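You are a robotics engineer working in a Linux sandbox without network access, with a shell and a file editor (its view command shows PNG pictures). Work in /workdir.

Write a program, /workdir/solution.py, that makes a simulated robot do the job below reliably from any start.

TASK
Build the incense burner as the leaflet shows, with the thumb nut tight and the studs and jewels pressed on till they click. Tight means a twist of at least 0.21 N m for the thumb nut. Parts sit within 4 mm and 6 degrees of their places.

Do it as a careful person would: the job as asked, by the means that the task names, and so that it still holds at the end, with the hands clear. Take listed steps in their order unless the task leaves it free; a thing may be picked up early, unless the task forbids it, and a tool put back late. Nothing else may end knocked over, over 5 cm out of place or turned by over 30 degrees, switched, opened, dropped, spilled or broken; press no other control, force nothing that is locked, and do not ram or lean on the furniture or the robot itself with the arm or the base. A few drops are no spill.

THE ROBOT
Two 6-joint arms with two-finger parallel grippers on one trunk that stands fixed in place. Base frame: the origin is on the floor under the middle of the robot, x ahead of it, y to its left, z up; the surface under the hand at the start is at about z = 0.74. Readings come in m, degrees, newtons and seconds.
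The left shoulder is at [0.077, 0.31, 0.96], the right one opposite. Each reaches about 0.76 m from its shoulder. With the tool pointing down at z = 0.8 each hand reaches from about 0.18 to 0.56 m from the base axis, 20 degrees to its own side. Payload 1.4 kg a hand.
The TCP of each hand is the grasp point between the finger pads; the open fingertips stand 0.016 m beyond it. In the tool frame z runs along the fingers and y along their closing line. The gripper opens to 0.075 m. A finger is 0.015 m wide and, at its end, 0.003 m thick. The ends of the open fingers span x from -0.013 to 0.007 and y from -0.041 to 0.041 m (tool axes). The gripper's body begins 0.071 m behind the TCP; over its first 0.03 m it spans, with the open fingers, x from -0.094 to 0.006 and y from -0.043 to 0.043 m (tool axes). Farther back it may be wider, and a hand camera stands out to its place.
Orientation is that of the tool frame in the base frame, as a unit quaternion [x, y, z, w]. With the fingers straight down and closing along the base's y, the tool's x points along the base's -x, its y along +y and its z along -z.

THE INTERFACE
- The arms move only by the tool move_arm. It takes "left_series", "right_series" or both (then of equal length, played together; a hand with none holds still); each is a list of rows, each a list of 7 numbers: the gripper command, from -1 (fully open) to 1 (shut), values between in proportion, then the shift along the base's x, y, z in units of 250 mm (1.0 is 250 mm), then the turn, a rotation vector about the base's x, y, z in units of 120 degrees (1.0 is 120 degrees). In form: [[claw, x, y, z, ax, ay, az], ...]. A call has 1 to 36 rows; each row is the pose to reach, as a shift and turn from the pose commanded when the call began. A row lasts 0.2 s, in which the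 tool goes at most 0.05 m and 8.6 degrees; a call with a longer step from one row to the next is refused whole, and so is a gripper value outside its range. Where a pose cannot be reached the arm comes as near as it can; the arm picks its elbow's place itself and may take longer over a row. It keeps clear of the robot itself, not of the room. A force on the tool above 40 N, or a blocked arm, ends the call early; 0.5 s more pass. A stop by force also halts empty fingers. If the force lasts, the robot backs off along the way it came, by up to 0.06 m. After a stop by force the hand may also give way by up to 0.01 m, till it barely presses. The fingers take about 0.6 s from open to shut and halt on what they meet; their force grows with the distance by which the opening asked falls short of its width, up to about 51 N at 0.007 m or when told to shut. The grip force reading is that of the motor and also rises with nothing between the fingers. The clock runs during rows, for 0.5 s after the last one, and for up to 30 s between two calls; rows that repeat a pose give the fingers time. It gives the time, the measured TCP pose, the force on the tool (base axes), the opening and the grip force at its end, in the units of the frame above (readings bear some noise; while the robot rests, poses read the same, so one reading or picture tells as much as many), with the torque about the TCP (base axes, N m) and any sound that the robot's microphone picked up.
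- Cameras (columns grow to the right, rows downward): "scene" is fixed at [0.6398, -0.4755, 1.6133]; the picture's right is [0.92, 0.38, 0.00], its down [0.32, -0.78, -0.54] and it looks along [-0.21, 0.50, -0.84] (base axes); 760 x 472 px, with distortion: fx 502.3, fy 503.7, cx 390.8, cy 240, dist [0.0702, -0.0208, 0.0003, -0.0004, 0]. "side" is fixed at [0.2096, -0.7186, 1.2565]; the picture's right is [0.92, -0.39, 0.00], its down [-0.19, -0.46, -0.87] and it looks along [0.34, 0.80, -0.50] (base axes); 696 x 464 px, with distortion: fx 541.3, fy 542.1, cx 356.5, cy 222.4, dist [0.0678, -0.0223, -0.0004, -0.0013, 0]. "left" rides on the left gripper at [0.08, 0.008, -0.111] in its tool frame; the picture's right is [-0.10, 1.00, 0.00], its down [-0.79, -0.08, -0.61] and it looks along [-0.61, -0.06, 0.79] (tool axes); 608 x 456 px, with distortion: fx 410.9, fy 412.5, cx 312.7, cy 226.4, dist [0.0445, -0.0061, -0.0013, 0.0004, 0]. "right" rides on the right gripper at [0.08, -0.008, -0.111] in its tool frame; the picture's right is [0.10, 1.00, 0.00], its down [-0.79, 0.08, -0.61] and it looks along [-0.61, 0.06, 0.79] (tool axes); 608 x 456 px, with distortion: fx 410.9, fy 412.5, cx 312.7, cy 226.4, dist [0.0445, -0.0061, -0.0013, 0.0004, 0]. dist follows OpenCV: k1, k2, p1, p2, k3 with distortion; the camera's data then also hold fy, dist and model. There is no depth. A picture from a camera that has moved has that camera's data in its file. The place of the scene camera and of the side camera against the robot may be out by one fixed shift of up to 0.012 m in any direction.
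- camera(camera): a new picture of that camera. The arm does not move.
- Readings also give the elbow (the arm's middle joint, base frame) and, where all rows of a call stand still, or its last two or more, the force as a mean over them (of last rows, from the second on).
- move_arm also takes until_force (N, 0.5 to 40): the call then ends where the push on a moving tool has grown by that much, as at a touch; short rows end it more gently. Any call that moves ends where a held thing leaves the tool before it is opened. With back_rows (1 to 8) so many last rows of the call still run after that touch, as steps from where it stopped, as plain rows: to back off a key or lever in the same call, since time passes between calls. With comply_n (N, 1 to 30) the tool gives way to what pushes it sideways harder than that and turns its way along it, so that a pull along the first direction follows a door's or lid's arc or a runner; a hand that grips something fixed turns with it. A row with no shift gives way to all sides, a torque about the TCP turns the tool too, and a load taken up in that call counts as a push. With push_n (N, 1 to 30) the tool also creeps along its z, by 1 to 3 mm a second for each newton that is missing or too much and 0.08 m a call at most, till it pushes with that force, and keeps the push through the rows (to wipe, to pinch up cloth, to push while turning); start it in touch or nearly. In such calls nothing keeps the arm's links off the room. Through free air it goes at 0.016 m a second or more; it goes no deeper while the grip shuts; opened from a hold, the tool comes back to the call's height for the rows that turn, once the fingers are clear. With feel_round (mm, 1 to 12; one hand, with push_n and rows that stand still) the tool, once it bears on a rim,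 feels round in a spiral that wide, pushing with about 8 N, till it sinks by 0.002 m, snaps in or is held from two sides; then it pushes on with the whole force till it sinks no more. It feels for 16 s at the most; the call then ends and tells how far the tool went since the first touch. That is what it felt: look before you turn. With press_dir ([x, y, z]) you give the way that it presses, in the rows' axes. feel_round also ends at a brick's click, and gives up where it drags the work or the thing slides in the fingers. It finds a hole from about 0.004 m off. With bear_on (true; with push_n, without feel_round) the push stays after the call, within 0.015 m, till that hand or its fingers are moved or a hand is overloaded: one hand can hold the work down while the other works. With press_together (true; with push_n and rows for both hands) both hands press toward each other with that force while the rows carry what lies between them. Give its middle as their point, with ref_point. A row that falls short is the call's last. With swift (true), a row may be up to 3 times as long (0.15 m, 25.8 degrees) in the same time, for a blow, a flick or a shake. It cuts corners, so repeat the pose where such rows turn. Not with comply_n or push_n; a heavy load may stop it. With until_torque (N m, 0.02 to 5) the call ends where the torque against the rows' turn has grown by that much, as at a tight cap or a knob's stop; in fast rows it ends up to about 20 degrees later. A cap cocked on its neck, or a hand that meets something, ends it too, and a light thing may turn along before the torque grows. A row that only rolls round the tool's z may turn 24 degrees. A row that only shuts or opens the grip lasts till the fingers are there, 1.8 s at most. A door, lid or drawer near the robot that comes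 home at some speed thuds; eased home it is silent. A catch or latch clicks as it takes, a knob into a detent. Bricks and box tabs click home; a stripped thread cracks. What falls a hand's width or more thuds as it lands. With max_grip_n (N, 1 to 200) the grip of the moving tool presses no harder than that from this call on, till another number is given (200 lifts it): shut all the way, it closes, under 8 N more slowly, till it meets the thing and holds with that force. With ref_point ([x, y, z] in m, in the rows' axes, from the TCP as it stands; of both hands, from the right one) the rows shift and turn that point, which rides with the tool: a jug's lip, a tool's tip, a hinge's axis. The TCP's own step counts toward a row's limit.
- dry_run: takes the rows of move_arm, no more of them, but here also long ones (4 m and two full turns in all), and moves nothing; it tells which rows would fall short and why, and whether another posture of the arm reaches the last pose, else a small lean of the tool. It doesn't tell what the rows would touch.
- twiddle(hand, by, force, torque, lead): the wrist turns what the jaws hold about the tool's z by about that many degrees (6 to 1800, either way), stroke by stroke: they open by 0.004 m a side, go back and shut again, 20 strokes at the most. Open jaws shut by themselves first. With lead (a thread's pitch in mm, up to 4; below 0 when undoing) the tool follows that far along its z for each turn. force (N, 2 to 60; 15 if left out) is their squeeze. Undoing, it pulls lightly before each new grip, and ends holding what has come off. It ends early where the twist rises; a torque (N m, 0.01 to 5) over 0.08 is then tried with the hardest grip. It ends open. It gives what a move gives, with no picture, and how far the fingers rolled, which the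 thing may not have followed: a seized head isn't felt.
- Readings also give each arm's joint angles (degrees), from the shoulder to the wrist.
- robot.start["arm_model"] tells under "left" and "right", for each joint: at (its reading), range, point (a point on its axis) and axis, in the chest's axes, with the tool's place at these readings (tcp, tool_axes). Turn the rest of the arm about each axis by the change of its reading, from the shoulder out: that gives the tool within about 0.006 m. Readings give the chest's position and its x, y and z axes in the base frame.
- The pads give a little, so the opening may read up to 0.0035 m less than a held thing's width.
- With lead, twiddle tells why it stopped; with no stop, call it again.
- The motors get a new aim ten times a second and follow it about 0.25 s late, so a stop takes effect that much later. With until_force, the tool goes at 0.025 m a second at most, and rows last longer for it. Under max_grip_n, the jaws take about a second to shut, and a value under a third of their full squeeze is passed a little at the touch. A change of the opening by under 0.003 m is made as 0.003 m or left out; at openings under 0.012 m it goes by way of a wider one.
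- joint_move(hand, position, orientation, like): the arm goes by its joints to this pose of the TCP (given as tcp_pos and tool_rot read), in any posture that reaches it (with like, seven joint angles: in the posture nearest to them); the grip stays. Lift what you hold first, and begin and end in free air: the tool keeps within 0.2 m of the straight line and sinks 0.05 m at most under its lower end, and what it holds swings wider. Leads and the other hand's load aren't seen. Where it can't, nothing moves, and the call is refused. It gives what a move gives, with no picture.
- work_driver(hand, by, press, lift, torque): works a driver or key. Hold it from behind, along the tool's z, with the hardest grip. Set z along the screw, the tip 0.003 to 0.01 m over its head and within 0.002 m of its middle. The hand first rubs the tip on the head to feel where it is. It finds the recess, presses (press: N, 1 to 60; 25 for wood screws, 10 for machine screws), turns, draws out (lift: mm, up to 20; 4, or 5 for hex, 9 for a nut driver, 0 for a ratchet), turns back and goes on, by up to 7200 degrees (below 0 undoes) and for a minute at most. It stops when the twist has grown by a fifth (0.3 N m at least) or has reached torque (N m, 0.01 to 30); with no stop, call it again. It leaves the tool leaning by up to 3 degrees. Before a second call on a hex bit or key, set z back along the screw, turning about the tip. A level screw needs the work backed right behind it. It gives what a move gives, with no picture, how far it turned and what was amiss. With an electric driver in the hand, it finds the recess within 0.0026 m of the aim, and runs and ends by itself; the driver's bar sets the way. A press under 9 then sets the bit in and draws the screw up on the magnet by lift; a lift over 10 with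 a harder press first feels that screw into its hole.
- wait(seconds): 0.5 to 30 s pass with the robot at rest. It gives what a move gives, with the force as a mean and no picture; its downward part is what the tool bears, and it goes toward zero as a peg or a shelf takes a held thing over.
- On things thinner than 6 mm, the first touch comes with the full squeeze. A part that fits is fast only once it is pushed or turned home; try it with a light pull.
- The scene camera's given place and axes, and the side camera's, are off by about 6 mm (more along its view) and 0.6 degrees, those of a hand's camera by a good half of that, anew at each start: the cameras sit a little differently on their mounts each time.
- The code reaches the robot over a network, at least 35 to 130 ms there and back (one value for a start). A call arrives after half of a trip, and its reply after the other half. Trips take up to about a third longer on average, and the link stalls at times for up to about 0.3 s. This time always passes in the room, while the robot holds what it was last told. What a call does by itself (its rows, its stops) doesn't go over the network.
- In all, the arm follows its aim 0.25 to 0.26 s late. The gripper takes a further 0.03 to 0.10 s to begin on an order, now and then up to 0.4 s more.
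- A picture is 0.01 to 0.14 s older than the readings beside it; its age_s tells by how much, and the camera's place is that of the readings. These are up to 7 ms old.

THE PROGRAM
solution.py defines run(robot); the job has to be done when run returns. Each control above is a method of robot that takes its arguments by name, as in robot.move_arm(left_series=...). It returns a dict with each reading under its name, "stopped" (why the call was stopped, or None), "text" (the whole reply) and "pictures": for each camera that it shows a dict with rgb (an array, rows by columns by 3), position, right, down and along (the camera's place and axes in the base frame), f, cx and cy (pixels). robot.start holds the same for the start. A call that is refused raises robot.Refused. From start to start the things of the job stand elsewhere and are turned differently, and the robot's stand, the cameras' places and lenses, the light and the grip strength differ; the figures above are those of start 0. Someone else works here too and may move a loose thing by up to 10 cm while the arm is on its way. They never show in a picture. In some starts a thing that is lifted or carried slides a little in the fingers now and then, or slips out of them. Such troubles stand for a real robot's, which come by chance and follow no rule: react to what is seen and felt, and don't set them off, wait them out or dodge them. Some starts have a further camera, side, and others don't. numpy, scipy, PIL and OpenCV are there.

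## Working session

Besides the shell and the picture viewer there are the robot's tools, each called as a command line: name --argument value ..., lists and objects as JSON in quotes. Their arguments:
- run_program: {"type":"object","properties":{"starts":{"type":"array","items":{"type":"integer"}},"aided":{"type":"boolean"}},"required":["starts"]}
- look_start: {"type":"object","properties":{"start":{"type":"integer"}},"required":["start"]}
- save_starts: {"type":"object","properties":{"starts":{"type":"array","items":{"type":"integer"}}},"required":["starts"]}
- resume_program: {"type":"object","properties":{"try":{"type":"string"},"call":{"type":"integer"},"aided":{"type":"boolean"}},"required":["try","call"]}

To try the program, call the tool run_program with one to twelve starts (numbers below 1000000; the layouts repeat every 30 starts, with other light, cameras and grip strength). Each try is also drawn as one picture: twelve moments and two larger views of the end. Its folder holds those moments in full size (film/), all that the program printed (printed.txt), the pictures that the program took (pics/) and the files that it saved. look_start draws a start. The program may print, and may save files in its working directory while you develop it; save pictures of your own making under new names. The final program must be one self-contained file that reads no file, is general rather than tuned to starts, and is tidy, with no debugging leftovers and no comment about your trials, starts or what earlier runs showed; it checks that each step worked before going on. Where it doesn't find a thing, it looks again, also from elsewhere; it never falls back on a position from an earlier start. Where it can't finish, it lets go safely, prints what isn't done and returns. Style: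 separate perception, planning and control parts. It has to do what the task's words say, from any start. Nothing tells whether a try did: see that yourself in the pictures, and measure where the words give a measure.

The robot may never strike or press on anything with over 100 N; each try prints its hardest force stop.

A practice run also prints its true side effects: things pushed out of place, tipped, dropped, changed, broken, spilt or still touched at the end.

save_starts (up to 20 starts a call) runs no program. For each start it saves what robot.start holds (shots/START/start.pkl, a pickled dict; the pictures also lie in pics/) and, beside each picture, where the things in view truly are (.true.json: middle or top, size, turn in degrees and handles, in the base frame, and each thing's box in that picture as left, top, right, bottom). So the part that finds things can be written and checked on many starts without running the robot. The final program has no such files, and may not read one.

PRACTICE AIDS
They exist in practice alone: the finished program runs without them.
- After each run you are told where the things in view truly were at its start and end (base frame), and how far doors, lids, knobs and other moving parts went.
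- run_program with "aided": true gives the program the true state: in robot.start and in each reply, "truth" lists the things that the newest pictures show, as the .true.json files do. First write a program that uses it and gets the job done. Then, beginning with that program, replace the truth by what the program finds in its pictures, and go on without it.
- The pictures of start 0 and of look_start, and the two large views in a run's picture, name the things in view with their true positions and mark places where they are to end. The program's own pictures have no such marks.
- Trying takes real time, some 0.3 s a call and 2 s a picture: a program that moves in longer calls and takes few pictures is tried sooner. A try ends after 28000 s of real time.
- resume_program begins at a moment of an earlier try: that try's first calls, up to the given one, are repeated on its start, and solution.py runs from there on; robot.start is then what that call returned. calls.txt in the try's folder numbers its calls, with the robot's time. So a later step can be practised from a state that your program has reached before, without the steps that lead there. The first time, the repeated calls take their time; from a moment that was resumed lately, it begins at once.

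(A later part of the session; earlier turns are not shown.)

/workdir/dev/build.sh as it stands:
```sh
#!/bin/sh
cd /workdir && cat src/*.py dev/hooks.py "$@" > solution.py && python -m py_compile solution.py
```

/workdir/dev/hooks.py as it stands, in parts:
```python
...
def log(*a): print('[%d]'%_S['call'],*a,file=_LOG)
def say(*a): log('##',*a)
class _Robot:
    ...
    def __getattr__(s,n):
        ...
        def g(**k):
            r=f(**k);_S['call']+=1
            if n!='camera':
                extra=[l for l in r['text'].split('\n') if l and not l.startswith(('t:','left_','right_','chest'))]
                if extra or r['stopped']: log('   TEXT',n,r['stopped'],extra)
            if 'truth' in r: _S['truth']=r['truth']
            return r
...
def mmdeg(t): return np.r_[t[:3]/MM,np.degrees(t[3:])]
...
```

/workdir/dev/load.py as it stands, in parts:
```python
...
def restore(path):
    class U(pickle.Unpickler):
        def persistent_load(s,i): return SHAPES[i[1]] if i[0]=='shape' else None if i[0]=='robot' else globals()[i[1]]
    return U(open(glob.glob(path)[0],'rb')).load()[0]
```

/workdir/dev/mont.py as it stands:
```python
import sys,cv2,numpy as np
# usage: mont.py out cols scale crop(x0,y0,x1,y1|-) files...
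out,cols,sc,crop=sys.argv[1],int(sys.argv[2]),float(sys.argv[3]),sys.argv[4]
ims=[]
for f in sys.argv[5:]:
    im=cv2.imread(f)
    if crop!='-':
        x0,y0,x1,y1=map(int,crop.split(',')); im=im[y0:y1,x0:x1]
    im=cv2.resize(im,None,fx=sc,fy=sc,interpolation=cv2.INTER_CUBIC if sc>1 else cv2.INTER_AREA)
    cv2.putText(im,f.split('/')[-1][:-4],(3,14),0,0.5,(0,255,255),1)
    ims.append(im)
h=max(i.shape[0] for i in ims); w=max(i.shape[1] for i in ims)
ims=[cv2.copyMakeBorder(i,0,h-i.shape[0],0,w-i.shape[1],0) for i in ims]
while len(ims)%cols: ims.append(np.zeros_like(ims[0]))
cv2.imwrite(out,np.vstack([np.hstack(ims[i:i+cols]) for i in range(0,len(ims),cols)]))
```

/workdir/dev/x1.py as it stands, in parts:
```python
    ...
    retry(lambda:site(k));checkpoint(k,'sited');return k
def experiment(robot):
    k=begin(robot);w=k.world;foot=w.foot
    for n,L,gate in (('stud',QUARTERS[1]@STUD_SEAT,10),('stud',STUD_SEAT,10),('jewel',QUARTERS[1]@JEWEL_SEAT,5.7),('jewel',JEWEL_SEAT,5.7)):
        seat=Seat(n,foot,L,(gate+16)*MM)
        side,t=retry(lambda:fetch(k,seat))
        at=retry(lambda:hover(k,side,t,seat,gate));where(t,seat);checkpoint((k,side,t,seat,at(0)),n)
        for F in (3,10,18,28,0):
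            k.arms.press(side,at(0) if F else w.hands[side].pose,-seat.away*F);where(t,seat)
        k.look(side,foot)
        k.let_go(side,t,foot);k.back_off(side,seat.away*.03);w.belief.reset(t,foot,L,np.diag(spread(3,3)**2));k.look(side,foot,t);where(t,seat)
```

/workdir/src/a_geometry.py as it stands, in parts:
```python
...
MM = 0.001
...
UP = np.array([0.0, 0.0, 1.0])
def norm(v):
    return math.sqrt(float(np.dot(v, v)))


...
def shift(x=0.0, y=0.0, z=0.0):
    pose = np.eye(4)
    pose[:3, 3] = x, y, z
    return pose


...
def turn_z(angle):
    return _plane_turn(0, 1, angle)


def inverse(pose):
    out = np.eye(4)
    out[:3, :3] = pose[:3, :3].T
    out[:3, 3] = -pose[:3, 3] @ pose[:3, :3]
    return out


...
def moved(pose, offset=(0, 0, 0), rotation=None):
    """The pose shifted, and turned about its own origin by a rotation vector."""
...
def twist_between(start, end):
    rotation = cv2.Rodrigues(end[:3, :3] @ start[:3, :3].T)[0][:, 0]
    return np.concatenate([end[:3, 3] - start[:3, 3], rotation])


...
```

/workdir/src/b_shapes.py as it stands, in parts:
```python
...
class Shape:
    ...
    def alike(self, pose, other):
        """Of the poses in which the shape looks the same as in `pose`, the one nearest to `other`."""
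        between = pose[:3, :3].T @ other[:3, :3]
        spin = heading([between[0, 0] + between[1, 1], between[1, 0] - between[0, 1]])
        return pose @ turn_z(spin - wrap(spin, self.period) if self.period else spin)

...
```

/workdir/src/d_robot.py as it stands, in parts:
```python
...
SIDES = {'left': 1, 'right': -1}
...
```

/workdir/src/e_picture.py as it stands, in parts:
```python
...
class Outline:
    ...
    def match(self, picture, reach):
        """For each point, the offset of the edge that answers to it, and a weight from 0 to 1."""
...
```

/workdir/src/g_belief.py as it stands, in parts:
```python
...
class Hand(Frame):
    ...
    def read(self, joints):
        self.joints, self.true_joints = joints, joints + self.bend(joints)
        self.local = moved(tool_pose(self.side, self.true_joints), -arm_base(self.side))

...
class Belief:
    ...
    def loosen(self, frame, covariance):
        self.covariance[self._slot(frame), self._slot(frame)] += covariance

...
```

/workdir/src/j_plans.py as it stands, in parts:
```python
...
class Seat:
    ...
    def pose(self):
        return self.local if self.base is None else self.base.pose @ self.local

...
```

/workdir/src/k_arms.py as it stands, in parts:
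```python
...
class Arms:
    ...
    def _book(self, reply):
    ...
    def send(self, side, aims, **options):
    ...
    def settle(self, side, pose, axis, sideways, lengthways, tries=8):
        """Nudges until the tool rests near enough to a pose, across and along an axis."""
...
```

run_program --starts '[9,44]'

```text
start 9: the program ran to its end; ended at 234 s after 154 calls; force stops 0; side effects: bu jewel3 is still touched; picture: runs/011_start9/film.png
truly, at the start (base frame, m): burner foot middle [0.532, 0.075, 0.822], turned 72.0 degrees; brass band middle [0.328, 0.464, 0.745], turned -146.0 degrees; turned bead middle [0.425, 0.387, 0.756], turned -173.0 degrees; brass band middle [0.584, 0.482, 0.745], turned 14.0 degrees; flared neck middle [0.656, 0.347, 0.752], turned 65.0 degrees; square capital middle [0.582, 0.231, 0.753], turned -105.0 degrees; thick washer middle [0.439, 0.231, 0.743], turned 123.0 degrees; burner body middle [0.643, -0.101, 0.79], turned -105.0 degrees; brass liner middle [0.605, -0.319, 0.758], turned -39.0 degrees; iron grate middle [0.479, -0.246, 0.75], turned 95.0 degrees; pierced lid middle [0.487, -0.345, 0.766], turned -153.0 degrees; thumb nut middle [0.524, 0.341, 0.747], turned 148.0 degrees; brass corner stud middle [0.488, -0.039, 0.749], turned 180.0 degrees; red jewel middle [0.429, 0.321, 0.746], turned 170.0 degrees; brass corner stud middle [0.398, 0.066, 0.749], turned -49.0 degrees; red jewel middle [0.295, 0.222, 0.746], turned -143.0 degrees
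truly, at the end (base frame, m): burner foot middle [0.335, 0.06, 0.822], turned 90.0 degrees; brass band middle [0.328, 0.464, 0.745], turned -146.0 degrees; turned bead middle [0.425, 0.387, 0.756], turned -173.0 degrees; brass band middle [0.584, 0.482, 0.745], turned 14.0 degrees; flared neck middle [0.656, 0.347, 0.752], turned 65.0 degrees; square capital middle [0.582, 0.231, 0.753], turned -105.0 degrees; thick washer middle [0.439, 0.231, 0.743], turned 123.0 degrees; burner body middle [0.643, -0.101, 0.79], turned -105.0 degrees; brass liner middle [0.605, -0.319, 0.758], turned -39.0 degrees; iron grate middle [0.479, -0.246, 0.75], turned 95.0 degrees; pierced lid middle [0.487, -0.345, 0.766], turned -153.0 degrees; thumb nut middle [0.524, 0.341, 0.747], turned 148.0 degrees; brass corner stud middle [0.277, 0.118, 0.762], turned 160.0 degrees; red jewel middle [0.429, 0.321, 0.746], turned 170.0 degrees; brass corner stud middle [0.377, 0.196, 0.749], turned -18.0 degrees; red jewel middle [0.295, 0.222, 0.746], turned -143.0 degrees
crashed

start 44: the program ran to its end; ended at 356 s after 241 calls; force stops 3, the hardest at 43 N; side effects: bu jewel0 is still touched; picture: runs/011_start44/film.png
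truly, at the start (base frame, m): burner foot middle [0.5, 0.068, 0.822], turned -90.0 degrees; brass band middle [0.549, 0.289, 0.745], turned -155.0 degrees; turned bead middle [0.319, 0.404, 0.756], turned 169.0 degrees; brass band middle [0.417, 0.266, 0.745], turned 1.0 degrees; flared neck middle [0.359, 0.162, 0.752], turned 53.0 degrees; square capital middle [0.499, 0.47, 0.753], turned 12.0 degrees; thick washer middle [0.489, 0.205, 0.743], turned -5.0 degrees; burner body middle [0.608, -0.087, 0.79], turned -84.0 degrees; brass liner middle [0.503, -0.324, 0.758], turned 79.0 degrees; iron grate middle [0.636, -0.22, 0.75], turned -148.0 degrees; pierced lid middle [0.488, -0.092, 0.766], turned -95.0 degrees; thumb nut middle [0.518, 0.378, 0.747], turned 53.0 degrees; brass corner stud middle [0.469, -0.209, 0.749], turned -178.0 degrees; red jewel middle [0.388, -0.015, 0.746], turned -27.0 degrees; brass corner stud middle [0.653, 0.092, 0.749], turned 51.0 degrees; red jewel middle [0.606, 0.073, 0.746], turned -5.0 degrees
truly, at the end (base frame, m): burner foot middle [0.339, 0.075, 0.822], turned -90.0 degrees; brass band middle [0.549, 0.289, 0.745], turned -155.0 degrees; turned bead middle [0.319, 0.404, 0.756], turned 169.0 degrees; brass band middle [0.417, 0.266, 0.745], turned 1.0 degrees; flared neck middle [0.423, 0.36, 0.752], turned 84.0 degrees; square capital middle [0.499, 0.47, 0.753], turned 12.0 degrees; thick washer middle [0.489, 0.205, 0.743], turned -5.0 degrees; burner body middle [0.608, -0.087, 0.79], turned -84.0 degrees; brass liner middle [0.503, -0.324, 0.758], turned 79.0 degrees; iron grate middle [0.636, -0.22, 0.75], turned -148.0 degrees; pierced lid middle [0.488, -0.092, 0.766], turned -95.0 degrees; thumb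 nut middle [0.518, 0.378, 0.747], turned 53.0 degrees; brass corner stud middle [0.463, -0.205, 0.749], turned 178.0 degrees; red jewel middle [0.39, -0.016, 0.747], turned -31.0 degrees; brass corner stud middle [0.399, 0.194, 0.747], turned -166.0 degrees; red jewel middle [0.606, 0.073, 0.746], turned -5.0 degrees
crashed
```

```bash
cd /workdir && for s in 9 44; do echo == $s; grep -v "nudge\|File\|~~\|\^^" runs/011_start$s/log.txt | awk '/## stud/{p=1} p' | grep -v "fit.*sup 0.[6-9]. surprise [01]" | cut -c1-170 | tr -s ' '; done
```

```text
== 9
[59] ## stud 6.030414974696138 right
[60] TEXT move_arm None ["left joints allow a turn about the tool's z of: [130.0, -130.0]"]
[61] TEXT move_arm None ["right joints allow a turn about the tool's z of: [90.0, -150.0]"]
[62] fit right stud n172 sup 0.41 surprise 1.3 [ 0.4 0.5 -2.3 -0.3 0.1 -0.2]
[62] ## setback the stud is not where it was
[62] ## stud 5.501230204041393 right
[63] TEXT move_arm None ['right hand out of reach, approached as far as the arm can: row 14 (row 14: the arm would meet the other arm; short by 0.026 m and 0.0 degrees
[64] fit right stud None
[64] ## setback the stud is not where it was
[64] ## stud 5.982723125341222 right
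[65] TEXT move_arm None ["right joints allow a turn about the tool's z of: [130.0, -100.0]"]
[67] TEXT move_arm None ["right joints allow a turn about the tool's z of: [130.0, -100.0]"]
[69] TEXT move_arm None ["right joints allow a turn about the tool's z of: [140.0, -100.0]"]
[70] TEXT move_arm None ["right joints allow a turn about the tool's z of: [140.0, -100.0]"]
[71] TEXT move_arm None ["right joints allow a turn about the tool's z of: [130.0, -100.0]"]
[72] TEXT move_arm None ["right joints allow a turn about the tool's z of: [140.0, -100.0]"]
[73] TEXT move_arm None ["right joints allow a turn about the tool's z of: [140.0, -100.0]"]
[73] gap r 0.0 -> 3.1 56.1
[74] TEXT move_arm None ["right joints allow a turn about the tool's z of: [130.0, -100.0]"]
[76] TEXT move_arm None ["right joints allow a turn about the tool's z of: [80.0, -160.0]"]
[78] TEXT move_arm None ["left joints allow a turn about the tool's z of: [120.0, -110.0]"]
[80] TEXT move_arm None ["left joints allow a turn about the tool's z of: [120.0, -110.0]"]
[82] TEXT move_arm None ["left joints allow a turn about the tool's z of: [120.0, -110.0]"]
[83] TEXT move_arm None ["left joints allow a turn about the tool's z of: [120.0, -110.0]"]
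[83] gap l 0.0 -> 12.5 56.4
[84] TEXT move_arm None ["right joints allow a turn about the tool's z of: [80.0, -160.0]"]
[84] gap r 10.4 -> 10.1 0.0
[85] TEXT move_arm None ["right joints allow a turn about the tool's z of: [80.0, -150.0]"]
[87] TEXT move_arm None ["right joints allow a turn about the tool's z of: [130.0, -130.0]"]
[88] TEXT move_arm None ["left joints allow a turn about the tool's z of: [110.0, -120.0]"]
[89] TEXT move_arm None ["left joints allow a turn about the tool's z of: [110.0, -130.0]"]
[91] TEXT move_arm None ["left joints allow a turn about the tool's z of: [110.0, -130.0]"]
[92] TEXT move_arm None ["left joints allow a turn about the tool's z of: [110.0, -130.0]"]
[94] TEXT move_arm None ["left joints allow a turn about the tool's z of: [110.0, -130.0]"]
[94] AT [ 0.2 0.6 13.1 0.2 -0.3 0. ]
[95] TEXT move_arm None ["left joints allow a turn about the tool's z of: [110.0, -130.0]"]
[95] press l [ 0. 0. -3.] -> [ 1.4 -3.7 7.3 -0.5 -0.2 0.2] F [-0.9, 0.2, 5.2] gap 12.5
[95] AT [-1.5 3.8 7.3 0.5 0.2 0. ]
[96] TEXT move_arm None ["left joints allow a turn about the tool's z of: [110.0, -120.0]"]
[96] press l [ 0. 0. -10.] -> [ 1.6 -4.2 6.3 -0.4 0. 0.2] F [-0.7, 1.3, 12.7] gap 12.5
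[96] AT [-1.7 4.3 6.3 0.4 -0. -0. ]
[97] TEXT move_arm None ["left joints allow a turn about the tool's z of: [110.0, -120.0]"]
[97] press l [ 0. 0. -18.] -> [ 1.3 -4.5 5.3 -0.6 -0.2 0.5] F [-0.2, -0.7, 21.1] gap 12.5
[97] AT [-1.3 4.8 5.3 0.6 0.2 0. ]
[98] TEXT move_arm None ["left joints allow a turn about the tool's z of: [110.0, -130.0]"]
[98] press l [ 0. 0. -28.] -> [ 1.5 -4.8 3.8 -0.6 0.2 0.4] F [-0.3, 0.9, 30.5] gap 12.5
[98] AT [-1.4 5. 3.8 0.6 -0.2 -0. ]
[99] TEXT move_arm None ["left joints allow a turn about the tool's z of: [110.0, -120.0]"]
[99] press l [ 0. 0. -0.] -> [-0.3 0.3 4.5 0.3 -0.4 0.2] F [-2.1, 4.4, 2.5] gap 12.5
[99] AT [-1.2 4.6 8.3 0.3 0.2 0. ]
[101] TEXT move_arm None ["left joints allow a turn about the tool's z of: [110.0, -120.0]"]
[101] gap l 22.0 -> 22.2 0.0
[102] TEXT move_arm None ["left joints allow a turn about the tool's z of: [110.0, -120.0]"]
[103] fit left stud n119 sup 0.82 surprise 3.1 [ 1.8 -6.5 4. 3.8 3.3 -0. ]
[103] AT [-1.8 6.4 3.9 -3.8 -3.3 0. ]
[103] ## stud 7.326806224083201 left
[104] TEXT move_arm None ["left joints allow a turn about the tool's z of: [140.0, -90.0]"]
[106] TEXT move_arm None ["left joints allow a turn about the tool's z of: [140.0, -90.0]"]
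[107] fit left stud n189 sup 0.68 surprise 3.2 [-0.6 -1.6 -1. 0.2 -0.1 -0.1]
[108] TEXT move_arm None ["left joints allow a turn about the tool's z of: [140.0, -90.0]"]
[109] TEXT move_arm None ["left joints allow a turn about the tool's z of: [140.0, -90.0]"]
[110] TEXT move_arm None ["left joints allow a turn about the tool's z of: [140.0, -90.0]"]
[111] TEXT move_arm None ["left joints allow a turn about the tool's z of: [140.0, -90.0]"]
[112] TEXT move_arm None ["left joints allow a turn about the tool's z of: [140.0, -90.0]"]
[113] TEXT move_arm None ["left joints allow a turn about the tool's z of: [140.0, -90.0]"]
[114] TEXT move_arm None ["left joints allow a turn about the tool's z of: [140.0, -90.0]"]
[114] gap l 0.0 -> 3.1 56.0
[115] TEXT move_arm None ["left joints allow a turn about the tool's z of: [140.0, -100.0]"]
[116] fit left stud n146 sup 0.67 surprise 2.7 [ 1. 0.1 1.4 0.6 1.1 -0.6]
[117] TEXT move_arm None ["left joints allow a turn about the tool's z of: [220.0, -10.0]"]
[119] TEXT move_arm None ["right joints allow a turn about the tool's z of: [100.0, -130.0]"]
[120] TEXT move_arm None ["right joints allow a turn about the tool's z of: [100.0, -130.0]"]
[122] TEXT move_arm None ["right joints allow a turn about the tool's z of: [100.0, -130.0]"]
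[124] TEXT move_arm None ["right joints allow a turn about the tool's z of: [100.0, -130.0]"]
[125] TEXT move_arm None ["right joints allow a turn about the tool's z of: [100.0, -130.0]"]
[125] gap r 0.0 -> 12.1 55.9
[126] TEXT move_arm None ["left joints allow a turn about the tool's z of: [220.0, -10.0]"]
[126] gap l 10.4 -> 10.5 0.0
[127] TEXT move_arm None ["left joints allow a turn about the tool's z of: [220.0, -20.0]"]
[129] TEXT move_arm None ["left joints allow a turn about the tool's z of: [130.0, -130.0]"]
[130] TEXT move_arm None ["right joints allow a turn about the tool's z of: [150.0, -90.0]"]
[132] TEXT move_arm None ["right joints allow a turn about the tool's z of: [150.0, -90.0]"]
[133] TEXT move_arm None ["right joints allow a turn about the tool's z of: [150.0, -90.0]"]
[134] TEXT move_arm None ["right joints allow a turn about the tool's z of: [150.0, -90.0]"]
[135] TEXT move_arm None ["right joints allow a turn about the tool's z of: [150.0, -90.0]"]
[137] TEXT move_arm None ["right joints allow a turn about the tool's z of: [150.0, -90.0]"]
[137] AT [ 0.2 0.4 13.6 0. 0. 0. ]
[138] TEXT move_arm None ["right joints allow a turn about the tool's z of: [150.0, -90.0]"]
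[138] press r [-0. -0. -3.] -> [-1.8 1.8 4.5 0.1 -0.1 -0.1] F [-0.3, -1.4, 3.5] gap 12.1
[138] AT [ 1.9 1.7 4.5 -0.1 -0.1 -0. ]
[139] TEXT move_arm None ["right joints allow a turn about the tool's z of: [150.0, -90.0]"]
[139] press r [ -0. -0. -10.] -> [-1.4 1.2 1. -0.2 -0. -0.3] F [-0.6, -1.5, 10.8] gap 12.1
[139] AT [ 1.1 1.4 1. -0. 0.2 0. ]
[140] TEXT move_arm None ["right joints allow a turn about the tool's z of: [150.0, -90.0]", 'heard: snap']
[140] press r [ -0. -0. -18.] -> [-1.9 1.3 -3.8 -0.4 -0. -0.1] F [-0.5, -0.6, 17.8] gap 12.1
[140] AT [ 1.1 1.9 -3.8 -0. 0.4 -0. ]
[141] TEXT move_arm None ["right joints allow a turn about the tool's z of: [150.0, -90.0]"]
[141] press r [ -0. -0. -28.] -> [-2.8 -0.3 -5.9 -0.5 0.1 -0.1] F [-1.6, -1.2, 27.7] gap 12.1
[141] AT [-0.5 2.8 -5.9 0.1 0.5 0. ]
[142] TEXT move_arm None ["right joints allow a turn about the tool's z of: [150.0, -90.0]"]
[142] press r [-0. -0. -0.] -> [-0. 2.7 4.1 0.5 -0.3 -0.1] F [-0.4, -1.3, 1.3] gap 12.1
[142] AT [ 2.4 2.7 -1.8 -0.3 0. 0. ]
[143] fit right foot n100 sup 0.73 surprise 5.1 [-2.4 0.9 0.2 0. -0. 0.2]
[144] TEXT move_arm None ["right joints allow a turn about the tool's z of: [150.0, -90.0]"]
[144] gap r 22.0 -> 21.8 0.0
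[145] TEXT move_arm None ["right joints allow a turn about the tool's z of: [150.0, -90.0]"]
[146] AT [ 0.4 0.4 -0.3 1.2 1.1 0. ]
[146] ## jewel 0.6687263697569464 right
[147] TEXT move_arm None ["right joints allow a turn about the tool's z of: [130.0, -120.0]"]
[149] TEXT move_arm None ["right joints allow a turn about the tool's z of: [130.0, -110.0]"]
[150] fit right jewel n232 sup 0.58 surprise 0.5 [-0.1 0.1 0.4 -0. -0.1 0. ]
[151] TEXT move_arm None ["right joints allow a turn about the tool's z of: [130.0, -110.0]"]
[152] TEXT move_arm None ["right joints allow a turn about the tool's z of: [130.0, -110.0]"]
[152] gap r 0.0 -> 14.4 55.9
[153] TEXT move_arm None ["right joints allow a turn about the tool's z of: [130.0, -110.0]"]
[154] ## setback there is no clear way for the right arm
[154] ## setback there is no clear way for the right arm
[154] ## setback there is no clear way for the right arm
[154] Traceback (most recent call last):
 try: experiment(_Robot(robot))
 at=retry(lambda:hover(k,side,t,seat,gate));where(t,seat);checkpoint((k,side,t,seat,at(0)),n)
 raise Setback('gave up')
<run_path>.Setback: gave up

[154] cpu 60
== 44
[75] ## stud 6.8582427015711325 right
[76] TEXT move_arm None ["left joints allow a turn about the tool's z of: [130.0, -130.0]"]
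[77] TEXT move_arm None ["right joints allow a turn about the tool's z of: [70.0, -160.0]"]
[79] TEXT move_arm None ["right joints allow a turn about the tool's z of: [70.0, -160.0]"]
[80] fit right stud n172 sup 0.76 surprise 2.0 [ 0.1 0.9 -0.2 -0. -0.2 -0.1]
[81] TEXT move_arm None ["right joints allow a turn about the tool's z of: [70.0, -160.0]"]
[82] TEXT move_arm None ["right joints allow a turn about the tool's z of: [70.0, -160.0]"]
[82] gap r 0.0 -> 0.0 44.4
[82] ## setback the stud is not in the fingers
[82] ## stud 6.164927595051916 right
[83] TEXT move_arm None ["right joints allow a turn about the tool's z of: [90.0, -150.0]"]
[84] fit right stud n172 sup 0.42 surprise 1.5 [ 1. -0.8 1.8 -0.9 0. -0.6]
[84] ## setback the stud is not where it was
[84] ## stud 6.287751790965524 left
[85] TEXT move_arm None ["right joints allow a turn about the tool's z of: [130.0, -130.0]"]
[86] TEXT move_arm None ["left joints allow a turn about the tool's z of: [80.0, -20.0]"]
[87] TEXT move_arm None ["left joints allow a turn about the tool's z of: [80.0, -20.0]"]
[89] TEXT move_arm None ["left joints allow a turn about the tool's z of: [80.0, -30.0]"]
[90] fit left stud n168 sup 0.82 surprise 2.2 [ 1.5 -0.1 -0.2 -0.3 0.1 -0.2]
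[91] TEXT move_arm None ["left joints allow a turn about the tool's z of: [90.0, -40.0]"]
[92] TEXT move_arm None ["left joints allow a turn about the tool's z of: [90.0, -30.0]"]
[93] TEXT move_arm None ["left joints allow a turn about the tool's z of: [90.0, -30.0]"]
[94] TEXT move_arm None ["left joints allow a turn about the tool's z of: [90.0, -30.0]"]
[95] TEXT move_arm None ["left joints allow a turn about the tool's z of: [90.0, -30.0]"]
[95] gap l 0.0 -> 3.0 58.5
[96] TEXT move_arm None ["left joints allow a turn about the tool's z of: [90.0, -30.0]"]
[97] fit left stud n78 sup 0.91 surprise 2.9 [ 0.7 -1. 1.1 -1.2 0.7 -1. ]
[98] TEXT move_arm None ["left joints allow a turn about the tool's z of: [130.0, -90.0]"]
[100] TEXT move_arm None ["right joints allow a turn about the tool's z of: [40.0, -200.0]"]
[102] TEXT move_arm None ["right joints allow a turn about the tool's z of: [30.0, -210.0]"]
[103] fit right stud n127 sup 0.82 surprise 3.0 [-0.7 2.1 -0.4 -0.3 0.1 0.4]
[104] TEXT move_arm None ["right joints allow a turn about the tool's z of: [30.0, -210.0]"]
[105] TEXT move_arm None ["right joints allow a turn about the tool's z of: [30.0, -210.0]"]
[106] TEXT move_arm None ["right joints allow a turn about the tool's z of: [30.0, -210.0]"]
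[106] gap r 0.0 -> 11.8 57.7
[107] TEXT move_arm None ["left joints allow a turn about the tool's z of: [130.0, -90.0]"]
[107] gap l 10.4 -> 10.3 0.1
[108] TEXT move_arm None ["left joints allow a turn about the tool's z of: [140.0, -90.0]"]
[110] TEXT move_arm None ["left joints allow a turn about the tool's z of: [130.0, -120.0]"]
[111] TEXT move_arm None ["left joints allow a turn about the tool's z of: [130.0, -130.0]"]
[112] TEXT move_arm None ["right joints allow a turn about the tool's z of: [100.0, -140.0]"]
[113] TEXT move_arm None ["right joints allow a turn about the tool's z of: [110.0, -120.0]"]
[115] TEXT move_arm None ["right joints allow a turn about the tool's z of: [110.0, -120.0]"]
[116] TEXT move_arm None ["right joints allow a turn about the tool's z of: [110.0, -120.0]"]
[117] fit right foot n166 sup 0.70 surprise 3.2 [ 1.2 -0.8 0.3 -0. 0.1 -0.2]
[118] TEXT move_arm None ["right joints allow a turn about the tool's z of: [110.0, -120.0]"]
[119] TEXT move_arm None ["right joints allow a turn about the tool's z of: [110.0, -120.0]"]
[120] TEXT move_arm None ["right joints allow a turn about the tool's z of: [110.0, -120.0]"]
[121] TEXT move_arm None ["right joints allow a turn about the tool's z of: [110.0, -120.0]"]
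[121] AT [ 0.6 -0.4 13.9 0.1 -0.2 -0. ]
[122] TEXT move_arm None ["right joints allow a turn about the tool's z of: [110.0, -120.0]"]
[122] press r [-0. -0. -3.] -> [-1.6 -1.6 7. -0.5 0.2 0.2] F [-0.1, -0.3, 6.5] gap 11.8
[122] AT [-1.7 1.7 6.9 0.2 0.5 0. ]
[123] TEXT move_arm None ["right joints allow a turn about the tool's z of: [20.0, -70.0]"]
[123] press r [ -0. -0. -10.] -> [-2. -2.8 5.6 -0.8 0.4 0.2] F [-0.3, -0.2, 13.2] gap 11.8
[123] AT [-3. 2.2 5.6 0.4 0.8 0. ]
[124] TEXT move_arm None ["right joints allow a turn about the tool's z of: [10.0, -60.0]"]
[124] press r [ -0. -0. -18.] -> [-3. -3.7 4.2 -0.9 0.6 0.2] F [-0.3, 0.3, 19.1] gap 11.8
[124] AT [-4. 3.2 4.1 0.6 0.9 0. ]
[125] TEXT move_arm None ["right joints allow a turn about the tool's z of: [10.0, -60.0]"]
[125] press r [ -0. -0. -28.] -> [-6.1 -9.1 -4.1 -2.1 1.2 0.2] F [0.0, -1.5, 28.4] gap 11.8
[125] AT [-9.9 6.6 -4.3 1.2 2.1 0. ]
[126] TEXT move_arm None ["right joints allow a turn about the tool's z of: [110.0, -90.0]"]
[126] press r [-0. -0. -0.] -> [ 2.8 7.1 11.4 1.7 -1.2 0.1] F [-0.4, -2.9, 1.8] gap 11.8
[126] AT [-2.2 3.4 7.3 0. 0.4 -0. ]
[127] fit right foot n145 sup 0.70 surprise 3.7 [-1.6 0.6 -0.7 -0.1 0.2 0.2]
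[128] TEXT move_arm None ["right joints allow a turn about the tool's z of: [110.0, -80.0]"]
[128] gap r 22.0 -> 22.0 0.1
[129] TEXT move_arm None ["right joints allow a turn about the tool's z of: [110.0, -120.0]"]
[130] AT [-0.5 0.7 5. 0.8 0.8 0. ]
[130] ## stud 5.972373962516847 left
[131] TEXT move_arm None ["right joints allow a turn about the tool's z of: [130.0, -130.0]"]
[132] TEXT move_arm None ["right joints allow a turn about the tool's z of: [130.0, -130.0]"]
[133] TEXT move_arm None ["left joints allow a turn about the tool's z of: [140.0, -90.0]"]
[135] TEXT move_arm None ["left joints allow a turn about the tool's z of: [140.0, -90.0]"]
[137] TEXT move_arm None ["left joints allow a turn about the tool's z of: [140.0, -90.0]"]
[138] TEXT move_arm None ["left joints allow a turn about the tool's z of: [140.0, -90.0]"]
[138] gap l 0.0 -> 3.0 58.4
[139] TEXT move_arm None ["left joints allow a turn about the tool's z of: [140.0, -90.0]"]
[141] TEXT move_arm None ["left joints allow a turn about the tool's z of: [190.0, -40.0]"]
[142] TEXT move_arm None ["left joints allow a turn about the tool's z of: [190.0, -30.0]"]
[144] TEXT move_arm None ["right joints allow a turn about the tool's z of: [60.0, -190.0]"]
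[145] TEXT move_arm None ["right joints allow a turn about the tool's z of: [60.0, -190.0]"]
[147] TEXT move_arm None ["right joints allow a turn about the tool's z of: [40.0, -210.0]"]
[148] fit right stud n124 sup 0.83 surprise 2.6 [-0.1 2.2 -0.4 -0.2 0. 0.1]
[149] TEXT move_arm None ["right joints allow a turn about the tool's z of: [30.0, -210.0]"]
[150] TEXT move_arm None ["right joints allow a turn about the tool's z of: [30.0, -210.0]"]
[150] gap r 0.0 -> 11.8 57.9
[151] TEXT move_arm None ["left joints allow a turn about the tool's z of: [190.0, -30.0]"]
[151] gap l 10.4 -> 10.3 0.0
[152] TEXT move_arm None ["left joints allow a turn about the tool's z of: [190.0, -30.0]"]
[154] TEXT move_arm None ["left joints allow a turn about the tool's z of: [130.0, -130.0]"]
[155] TEXT move_arm None ["right joints allow a turn about the tool's z of: [120.0, -120.0]"]
[156] TEXT move_arm None ["right joints allow a turn about the tool's z of: [140.0, -100.0]"]
[158] TEXT move_arm None ["right joints allow a turn about the tool's z of: [140.0, -90.0]"]
[160] TEXT move_arm None ["right joints allow a turn about the tool's z of: [140.0, -90.0]"]
[161] TEXT move_arm None ["right joints allow a turn about the tool's z of: [140.0, -90.0]"]
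[161] AT [-0.3 -0.7 12.3 -0.3 -0. 0. ]
[162] TEXT move_arm None ["right joints allow a turn about the tool's z of: [140.0, -90.0]"]
[162] press r [-0. -0. -3.] -> [-1.8 -0.8 8.3 -0.4 -0.1 0. ] F [-0.9, -1.2, 6.1] gap 11.8
[162] AT [-1.8 -1. 8.2 -0.4 -0.1 0. ]
[163] TEXT move_arm None ["right joints allow a turn about the tool's z of: [140.0, -100.0]"]
[163] press r [ -0. -0. -10.] -> [-1.9 -1.9 6.4 -0.5 0.2 0.1] F [0.1, 0.3, 13.7] gap 11.8
[163] AT [-2. -2.1 6.3 -0.5 0.2 0. ]
[164] TEXT move_arm None ["right joints allow a turn about the tool's z of: [140.0, -100.0]"]
[164] press r [ -0. -0. -18.] -> [-3.6 -3.2 4.2 -0.8 0.5 0.2] F [0.9, -1.5, 21.2] gap 11.8
[164] AT [-3.8 -3.5 4.1 -0.8 0.5 -0. ]
[165] TEXT move_arm None ["right joints allow a turn about the tool's z of: [140.0, -100.0]"]
[165] press r [ -0. -0. -28.] -> [-6.6 -7.9 -5.3 -1.9 1.2 0.2] F [1.0, 0.5, 28.6] gap 11.8
[165] AT [-7.1 -8.5 -5.4 -1.9 1.2 -0. ]
[166] TEXT move_arm None ["right joints allow a turn about the tool's z of: [140.0, -90.0]"]
[166] press r [-0. -0. -0.] -> [ 5.1 6.6 13.9 1.5 -1.2 0.2] F [-0.8, -1.7, 2.3] gap 11.8
[166] AT [-1.6 -1.5 8.6 -0.4 0. 0. ]
[168] TEXT move_arm None ["right joints allow a turn about the tool's z of: [140.0, -90.0]"]
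[168] gap r 22.0 -> 22.0 0.1
[169] TEXT move_arm None ["right joints allow a turn about the tool's z of: [140.0, -90.0]"]
[170] fit right stud n128 sup 0.35 surprise 3.2 [-4.2 3.7 5.2 2.1 5.6 -0. ]
[170] AT [0. 0. 0. 0. 0. 0.]
[170] ## jewel 0.6260876055801597 left
[171] TEXT move_arm None ["right joints allow a turn about the tool's z of: [130.0, -120.0]"]
[172] TEXT move_arm None ["right joints allow a turn about the tool's z of: [130.0, -130.0]"]
[173] TEXT move_arm None ["left joints allow a turn about the tool's z of: [120.0, -110.0]"]
[175] TEXT move_arm None ["left joints allow a turn about the tool's z of: [120.0, -110.0]"]
[177] TEXT move_arm None ["left joints allow a turn about the tool's z of: [120.0, -110.0]"]
[178] TEXT move_arm None ["left joints allow a turn about the tool's z of: [120.0, -110.0]"]
[179] TEXT move_arm None ["left joints allow a turn about the tool's z of: [120.0, -110.0]"]
[180] TEXT move_arm None ["left joints allow a turn about the tool's z of: [120.0, -110.0]"]
[180] gap l 0.0 -> 14.4 57.9
[181] TEXT move_arm None ["left joints allow a turn about the tool's z of: [120.0, -110.0]"]
[183] TEXT move_arm None ["left joints allow a turn about the tool's z of: [130.0, -110.0]"]
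[185] TEXT move_arm None ["left joints allow a turn about the tool's z of: [130.0, -110.0]"]
[186] TEXT move_arm None ["left joints allow a turn about the tool's z of: [130.0, -110.0]"]
[187] fit left foot n218 sup 0.65 surprise 3.5 [-0.8 -1.1 0.5 0.1 0.1 -0.2]
[188] TEXT move_arm None ["left joints allow a turn about the tool's z of: [130.0, -110.0]"]
[189] TEXT move_arm None ["left joints allow a turn about the tool's z of: [130.0, -110.0]"]
[189] AT [-0. -0.6 8.2 0.1 0.1 -0. ]
[190] TEXT move_arm None ["left joints allow a turn about the tool's z of: [130.0, -110.0]"]
[190] press l [-0. -1.8 -2.4] -> [ 0.2 -0.3 2.2 0.2 -0.3 -0.1] F [-1.0, 0.7, 1.1] gap 14.4
[190] AT [-1.5 -0.3 1.6 -0.2 -0.2 0. ]
[191] TEXT move_arm None ["left joints allow a turn about the tool's z of: [130.0, -110.0]"]
[191] press l [-0. -6. -8.] -> [-0.1 -1.2 1.3 0.2 -0.4 -0. ] F [-0.9, 4.2, 5.1] gap 14.4
[191] AT [-1.6 -0. 0.3 -0.3 -0.2 0. ]
[192] TEXT move_arm None ["left joints allow a turn about the tool's z of: [130.0, -110.0]"]
[192] press l [ -0. -10.8 -14.4] -> [-0.8 -9.3 0.1 -0.6 -1. -0.7] F [1.7, 4.3, 9.8] gap 14.4
[192] AT [-7.7 0.6 -5.5 -0.4 0.6 -0. ]
[193] TEXT move_arm None ["left joints allow a turn about the tool's z of: [130.0, -110.0]"]
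[193] press l [ -0. -16.9 -22.4] -> [ -1.5 -17.3 -1. -1.9 -1.2 -1.6] F [0.8, 6.4, 11.6] gap 14.4
[193] AT [-13.8 1.5 -11.2 0. 1.9 0. ]
[194] TEXT move_arm None ["left joints allow a turn about the tool's z of: [140.0, -110.0]"]
[194] press l [-0. -0. -0.] -> [ 0.6 0.3 3.3 -0.1 -0.2 0.3] F [0.7, 0.8, -1.8] gap 14.1
[194] AT [-15.5 0.7 -8.4 -0.3 2. -0. ]
[195] fit left foot n205 sup 0.13 surprise 2.8 [-0.9 -0.6 0.2 0. 0.2 -0.4]
[196] TEXT move_arm None ["left joints allow a turn about the tool's z of: [140.0, -110.0]"]
[196] gap l 23.8 -> 24.3 0.0
[197] TEXT move_arm None ["left joints allow a turn about the tool's z of: [130.0, -110.0]"]
[198] fit left foot n220 sup 0.16 surprise 1.5 [-0. -0.3 -0.2 0.2 -0.1 -0. ]
[198] fit left jewel n204 sup 0.28 surprise 2.1 [-4.1 -4.2 2.7 0.9 -0.5 0.4]
[198] AT [0. 0. 0. 0. 0. 0.]
[198] ## jewel 1.0201686176097802 left
[199] TEXT move_arm None ["left joints allow a turn about the tool's z of: [130.0, -110.0]"]
[200] TEXT move_arm None ["left joints allow a turn about the tool's z of: [130.0, -110.0]"]
[202] TEXT move_arm None ["left joints allow a turn about the tool's z of: [130.0, -110.0]"]
[203] fit left jewel n244 sup 0.55 surprise 2.0 [ 0.5 0.6 0.6 -0.1 -0. 0. ]
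[204] TEXT move_arm None ["left joints allow a turn about the tool's z of: [130.0, -110.0]"]
[205] TEXT move_arm None ["left joints allow a turn about the tool's z of: [130.0, -110.0]"]
[206] TEXT move_arm None ["left joints allow a turn about the tool's z of: [130.0, -110.0]"]
[207] TEXT move_arm None ["left joints allow a turn about the tool's z of: [130.0, -110.0]"]
[208] TEXT move_arm None ["left joints allow a turn about the tool's z of: [130.0, -110.0]"]
[209] TEXT move_arm stopped in row 2 (left hand): the force on the tool passed its limit at 40 N (the readings are from after the stop); the commanded pose is now the 
[209] ## setback the left arm was stopped (stopped in row 2 (left hand): the force on the tool passed its limit at 40 N (the readings are from after the stop); the comman
[209] ## jewel 1.0977101723589349 left
[210] TEXT move_arm None ["left joints allow a turn about the tool's z of: [130.0, -110.0]", 'stops so far: 1, the hardest at 40 N']
[211] fit left jewel n243 sup 0.57 surprise 0.8 [ 0.3 -0.1 0.5 -0.1 -0.1 0. ]
[212] TEXT move_arm None ["left joints allow a turn about the tool's z of: [130.0, -110.0]", 'stops so far: 1, the hardest at 40 N']
[213] fit left jewel n244 sup 0.54 surprise 4.5 [-1.4 -0.8 -0.6 0. -0. -0. ]
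[214] TEXT move_arm None ["left joints allow a turn about the tool's z of: [130.0, -110.0]", 'stops so far: 1, the hardest at 40 N']
[215] TEXT move_arm None ["left joints allow a turn about the tool's z of: [130.0, -110.0]", 'stops so far: 1, the hardest at 40 N']
[216] TEXT move_arm None ["left joints allow a turn about the tool's z of: [130.0, -110.0]", 'stops so far: 1, the hardest at 40 N']
[217] TEXT move_arm None ["left joints allow a turn about the tool's z of: [130.0, -110.0]", 'stops so far: 1, the hardest at 40 N']
[218] TEXT move_arm None ["left joints allow a turn about the tool's z of: [130.0, -110.0]", 'stops so far: 1, the hardest at 40 N']
[219] TEXT move_arm None ["left joints allow a turn about the tool's z of: [130.0, -110.0]", 'stops so far: 1, the hardest at 40 N']
[220] TEXT move_arm None ["left joints allow a turn about the tool's z of: [130.0, -110.0]", 'stops so far: 1, the hardest at 40 N']
[221] TEXT move_arm None ["left joints allow a turn about the tool's z of: [130.0, -110.0]", 'stops so far: 1, the hardest at 40 N']
[222] TEXT move_arm None ["left joints allow a turn about the tool's z of: [130.0, -110.0]", 'stops so far: 1, the hardest at 40 N']
[223] TEXT move_arm None ["left joints allow a turn about the tool's z of: [130.0, -110.0]", 'stops so far: 1, the hardest at 40 N']
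[224] TEXT move_arm stopped in row 2 (left hand): the force on the tool passed its limit at 43 N (the readings are from after the stop); the commanded pose is now the 
[224] ## setback the left arm was stopped (stopped in row 2 (left hand): the force on the tool passed its limit at 43 N (the readings are from after the stop); the comman
[224] ## jewel 1.0947478634660253 left
[225] TEXT move_arm None ["left joints allow a turn about the tool's z of: [130.0, -110.0]", 'stops so far: 2, the hardest at 43 N']
[226] fit left jewel n243 sup 0.54 surprise 2.1 [ 1. 0.6 0.7 -0. -0.1 0. ]
[227] TEXT move_arm None ["left joints allow a turn about the tool's z of: [130.0, -110.0]", 'stops so far: 2, the hardest at 43 N']
[228] fit left jewel n244 sup 0.54 surprise 0.8 [-0.2 0.2 -0.2 0. 0. -0. ]
[229] TEXT move_arm None ["left joints allow a turn about the tool's z of: [130.0, -110.0]", 'stops so far: 2, the hardest at 43 N']
[230] TEXT move_arm None ["left joints allow a turn about the tool's z of: [130.0, -110.0]", 'stops so far: 2, the hardest at 43 N']
[231] TEXT move_arm None ["left joints allow a turn about the tool's z of: [130.0, -110.0]", 'stops so far: 2, the hardest at 43 N']
[232] TEXT move_arm None ["left joints allow a turn about the tool's z of: [130.0, -110.0]", 'stops so far: 2, the hardest at 43 N']
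[233] TEXT move_arm None ["left joints allow a turn about the tool's z of: [130.0, -110.0]", 'stops so far: 2, the hardest at 43 N']
[234] TEXT move_arm None ["left joints allow a turn about the tool's z of: [130.0, -110.0]", 'stops so far: 2, the hardest at 43 N']
[235] TEXT move_arm None ["left joints allow a turn about the tool's z of: [130.0, -110.0]", 'stops so far: 2, the hardest at 43 N']
[236] TEXT move_arm None ["left joints allow a turn about the tool's z of: [130.0, -110.0]", 'stops so far: 2, the hardest at 43 N']
[237] TEXT move_arm None ["left joints allow a turn about the tool's z of: [130.0, -110.0]", 'stops so far: 2, the hardest at 43 N']
[238] TEXT move_arm None ["left joints allow a turn about the tool's z of: [130.0, -110.0]", 'stops so far: 2, the hardest at 43 N']
[239] TEXT move_arm None ["left joints allow a turn about the tool's z of: [130.0, -110.0]", 'stops so far: 2, the hardest at 43 N']
[240] TEXT move_arm None ["left joints allow a turn about the tool's z of: [130.0, -110.0]", 'stops so far: 2, the hardest at 43 N']
[241] TEXT move_arm stopped in row 1 (left hand): the force on the tool passed its limit at 40 N (the readings are from after the stop); the commanded pose is now the 
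[241] ## setback the left arm was stopped (stopped in row 1 (left hand): the force on the tool passed its limit at 40 N (the readings are from after the stop); the comman
[241] Traceback (most recent call last):
 try: experiment(_Robot(robot))
 side,t=retry(lambda:fetch(k,seat))
 raise Setback('gave up')
<run_path>.Setback: gave up

[241] cpu 43
```

```bash
cd /workdir
sed -i "s/if l and not l.startswith(('t:','left_','right_','chest'))\]/if l and 'allow' not in l and not l.startswith(('t:','left_','right_','chest','stops so'))]/" dev/hooks.py
cat > dev/lg.sh <<'E'
#!/bin/bash
# lg.sh run from to [exclude regex]
awk -v a=$2 -v b=$3 'match($0,/^\[[0-9]+\]/){n=substr($0,2,RLENGTH-2)+0} n>=a&&n<=b' /workdir/runs/$1/log.txt | grep -v "allow a turn\|~~\|\^^" | grep -v "${4:-zzzz}" | tr -s ' ' | sed 's/\[ /[/g;s/ \]/]/g;s/\. / /g;s/\.\]/]/g' | cut -c1-${W:-170} | head -${N:-70}
E
chmod +x dev/lg.sh; dev/lg.sh 011_start44 77 84; grep "out of reach" runs/011_start9/log.txt | cut -c1-420;  grep -m1 "stopped in row" runs/011_start44/log.txt | cut -c1-420
A=runs/011_start44/ov; B=runs/011_start9/ov; python dev/mont.py dev/v.png 5 .9 - $A/0078_stud.jpg $A/0080_stud.jpg $A/0084_stud.jpg $B/0027_stud.jpg $B/0062_stud.jpg $A/0117_stud.jpg $A/0117_foot.jpg $A/0159_stud.jpg $B/0093_stud.jpg $B/0146_stud.jpg
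```

```text
[78] fit right stud n170 sup 0.75 surprise 1.0 [-1.8 0.7 -1.4 0.1 -0.1 -0.1]
[79] nudge r [-1 -4.8 26.5] -> [0.4 -0.3 0.7 0.2 -0 0.3] F [0.6, -1.0, 0.5]
[80] fit right stud n172 sup 0.76 surprise 2.0 [0.1 0.9 -0.2 -0 -0.2 -0.1]
[81] nudge r [-0.7 -2.2 10.8] -> [0.3 0.7 0.6 0.1 -0.1 -0.3] F [-0.7, -0.5, -0.2]
[82] gap r 0.0 -> 0.0 44.4
[82] ## setback the stud is not in the fingers
[82] ## stud 6.164927595051916 right
[84] fit right stud n172 sup 0.42 surprise 1.5 [1 -0.8 1.8 -0.9 0 -0.6]
[84] ## setback the stud is not where it was
[84] ## stud 6.287751790965524 left
[63]    TEXT move_arm None ['right hand out of reach, approached as far as the arm can: row 14 (row 14: the arm would meet the other arm; short by 0.026 m and 0.0 degrees)', "right joints allow a turn about the tool's z of: [80.0, 0.0]"]
[209]    TEXT move_arm stopped in row 2 (left hand): the force on the tool passed its limit at 40 N (the readings are from after the stop); the commanded pose is now the measured one ["left joints allow a turn about the tool's z of: [130.0, -110.0]", 'stops so far: 1, the hardest at 40 N', 'stopped in row 2 (left hand): the force on the tool passed its limit at 40 N (the readings are from after the stop); the command
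```

View /workdir/dev/v.png

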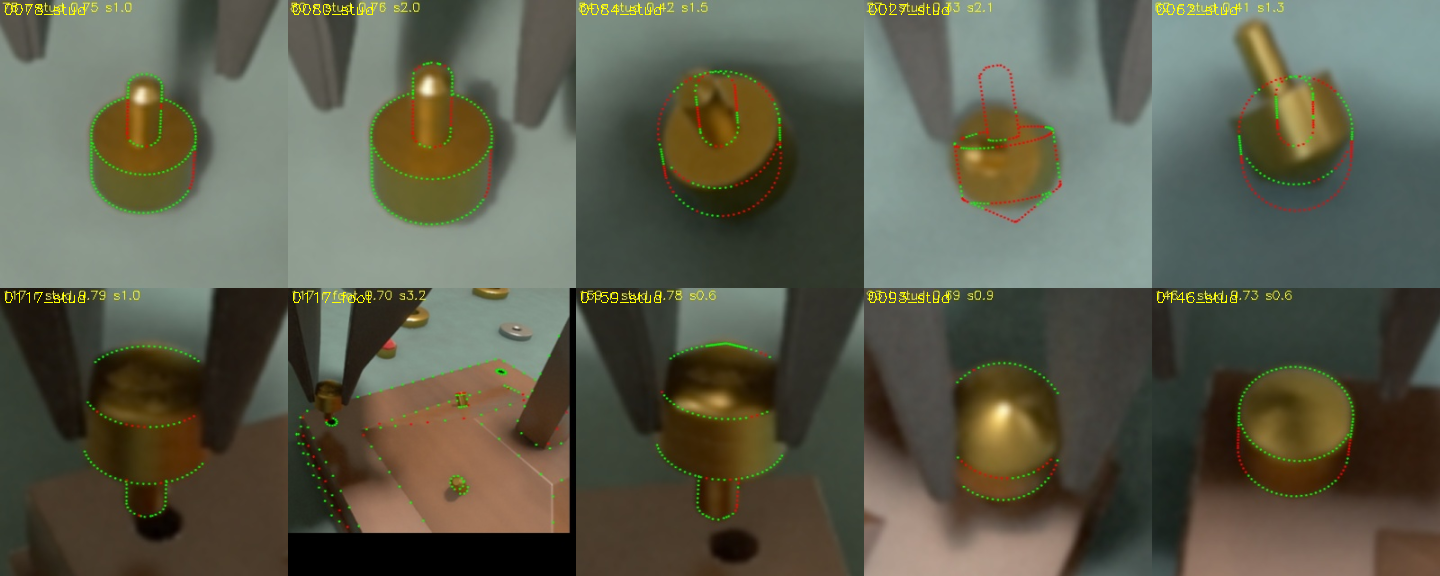

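```bash
cd /workdir && python - <<'E'
s=open('dev/x1.py').read()
open('dev/xlib.py','w').write(s[:s.index('def experiment')]+'''
def resume(robot):
    import glob
    for d in sorted(glob.glob('/workdir/runs/*/cp'),reverse=True):
        for f in glob.glob(d+'/*.pkl'):
            n=int(os.path.basename(f)[:4])
            try: t=[float(l.split()[1]) for l in open(d+'/../calls.txt') if l.split()[0]==str(n)][0]
            except Exception: continue
            if abs(t-robot.start['t'])<.3:
                o=restore(f,robot);k=o[0] if isinstance(o,tuple) else o
                if all(norm(k.arms.read[h][:3,3]-robot.start[h+'_tcp_pos'])<.004 for h in SIDES):
                    log('resumed',f);k.arms._book(robot.start);return o
    raise Exception('no checkpoint at %s'%robot.start['t'])
''')
E
cat > dev/x2.py <<'E'
def experiment(robot):
    k,side,t,seat,at0=resume(robot);w=k.world;A=k.arms;hand=w.hands[side];foot=w.foot
    spin=inverse(seat.pose)@at0@t.local
    at=lambda h:seat.pose@shift(z=h*MM)@spin@inverse(t.local)
    def look():
        w.belief.loosen(hand,np.diag(np.radians([.05,.03,.03,.08,.15,.15])**2));k.look(side,foot,t)
    def rel(): return mmdeg(twist_between(np.eye(4),t.shape.alike(inverse(seat.pose)@t.pose,np.eye(4))))[:3]
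    for i in range(15):
        A.settle(side,at(13),UP,1*MM,1.5*MM,3);look();A.settle(side,at(13),UP,.8*MM,1.5*MM,3);p0=rel()
        a0=A.aim[side];m='peck rosette feel'.split()[i%3]
        if m=='peck':
            A.send(side,[moved(a0,-UP*d*MM) for d in (3,6,10,15,20,20)])
        elif m=='rosette':
            A.send(side,[moved(a0,(turn_z(17*j)[:3,0]*(1+j*.2)*math.sin(j*math.pi/2)-UP*(1.5+j*.4))*MM) for j in range(17)]+[moved(a0,-UP*d*MM) for d in (14,20,20)])
        else:
            try: A.send(side,[a0]*3,push_n=8,feel_round=3,press_dir=[0,0,-1])
            except Setback as e: pass
        p1=rel();F=A.reply[side+'_force'];w.belief.loosen(hand,np.diag(np.radians([.1,.1,.1,.3,.3,.3])**2));look();say(m,p0,p1,'seen',rel(),F)
        if m=='feel':
            for j in range(8):
                A.send(side,[moved(A.aim[side],UP*.008)]*2)
                if rel()[2]>12: break
            A.aim[side]=A.read[side]
        else: A.send(side,[moved(a0,UP*d*MM) for d in (-5,7,7)])
        w.belief.loosen(hand,np.diag(np.radians([.1,.1,.1,.3,.3,.3])**2));look()
E
dev/build.sh dev/xlib.py dev/x2.py
```

```text
(no output)
```

resume_program --try "011_start44" --call 121

```text
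start 44: the program ran to its end; ended at 445 s after 167 calls; force stops 0; side effects: bu stud3 is still touched; picture: runs/012_start44/film.png
truly, at the start (base frame, m): burner foot middle [0.5, 0.068, 0.822], turned -90.0 degrees; brass band middle [0.549, 0.289, 0.745], turned -155.0 degrees; turned bead middle [0.319, 0.404, 0.756], turned 169.0 degrees; brass band middle [0.417, 0.266, 0.745], turned 1.0 degrees; flared neck middle [0.359, 0.162, 0.752], turned 53.0 degrees; square capital middle [0.499, 0.47, 0.753], turned 12.0 degrees; thick washer middle [0.489, 0.205, 0.743], turned -5.0 degrees; burner body middle [0.608, -0.087, 0.79], turned -84.0 degrees; brass liner middle [0.503, -0.324, 0.758], turned 79.0 degrees; iron grate middle [0.636, -0.22, 0.75], turned -148.0 degrees; pierced lid middle [0.488, -0.092, 0.766], turned -95.0 degrees; thumb nut middle [0.518, 0.378, 0.747], turned 53.0 degrees; brass corner stud middle [0.469, -0.209, 0.749], turned -178.0 degrees; red jewel middle [0.388, -0.015, 0.746], turned -27.0 degrees; brass corner stud middle [0.653, 0.092, 0.749], turned 51.0 degrees; red jewel middle [0.606, 0.073, 0.746], turned -5.0 degrees
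truly, at the end (base frame, m): burner foot middle [0.338, 0.068, 0.83], turned -78.0 degrees; brass band middle [0.549, 0.289, 0.745], turned -155.0 degrees; turned bead middle [0.319, 0.404, 0.756], turned 169.0 degrees; brass band middle [0.417, 0.266, 0.745], turned 1.0 degrees; flared neck middle [0.423, 0.36, 0.752], turned 84.0 degrees; square capital middle [0.499, 0.47, 0.753], turned 12.0 degrees; thick washer middle [0.489, 0.205, 0.743], turned -5.0 degrees; burner body middle [0.608, -0.087, 0.79], turned -84.0 degrees; brass liner middle [0.503, -0.324, 0.758], turned 79.0 degrees; iron grate middle [0.636, -0.22, 0.75], turned -148.0 degrees; pierced lid middle [0.488, -0.092, 0.766], turned -95.0 degrees; thumb nut middle [0.518, 0.378, 0.747], turned 53.0 degrees; brass corner stud middle [0.463, -0.205, 0.749], turned 178.0 degrees; red jewel middle [0.388, -0.015, 0.746], turned -27.0 degrees; brass corner stud middle [0.653, 0.092, 0.749], turned 51.0 degrees; red jewel middle [0.606, 0.073, 0.746], turned -5.0 degrees
```

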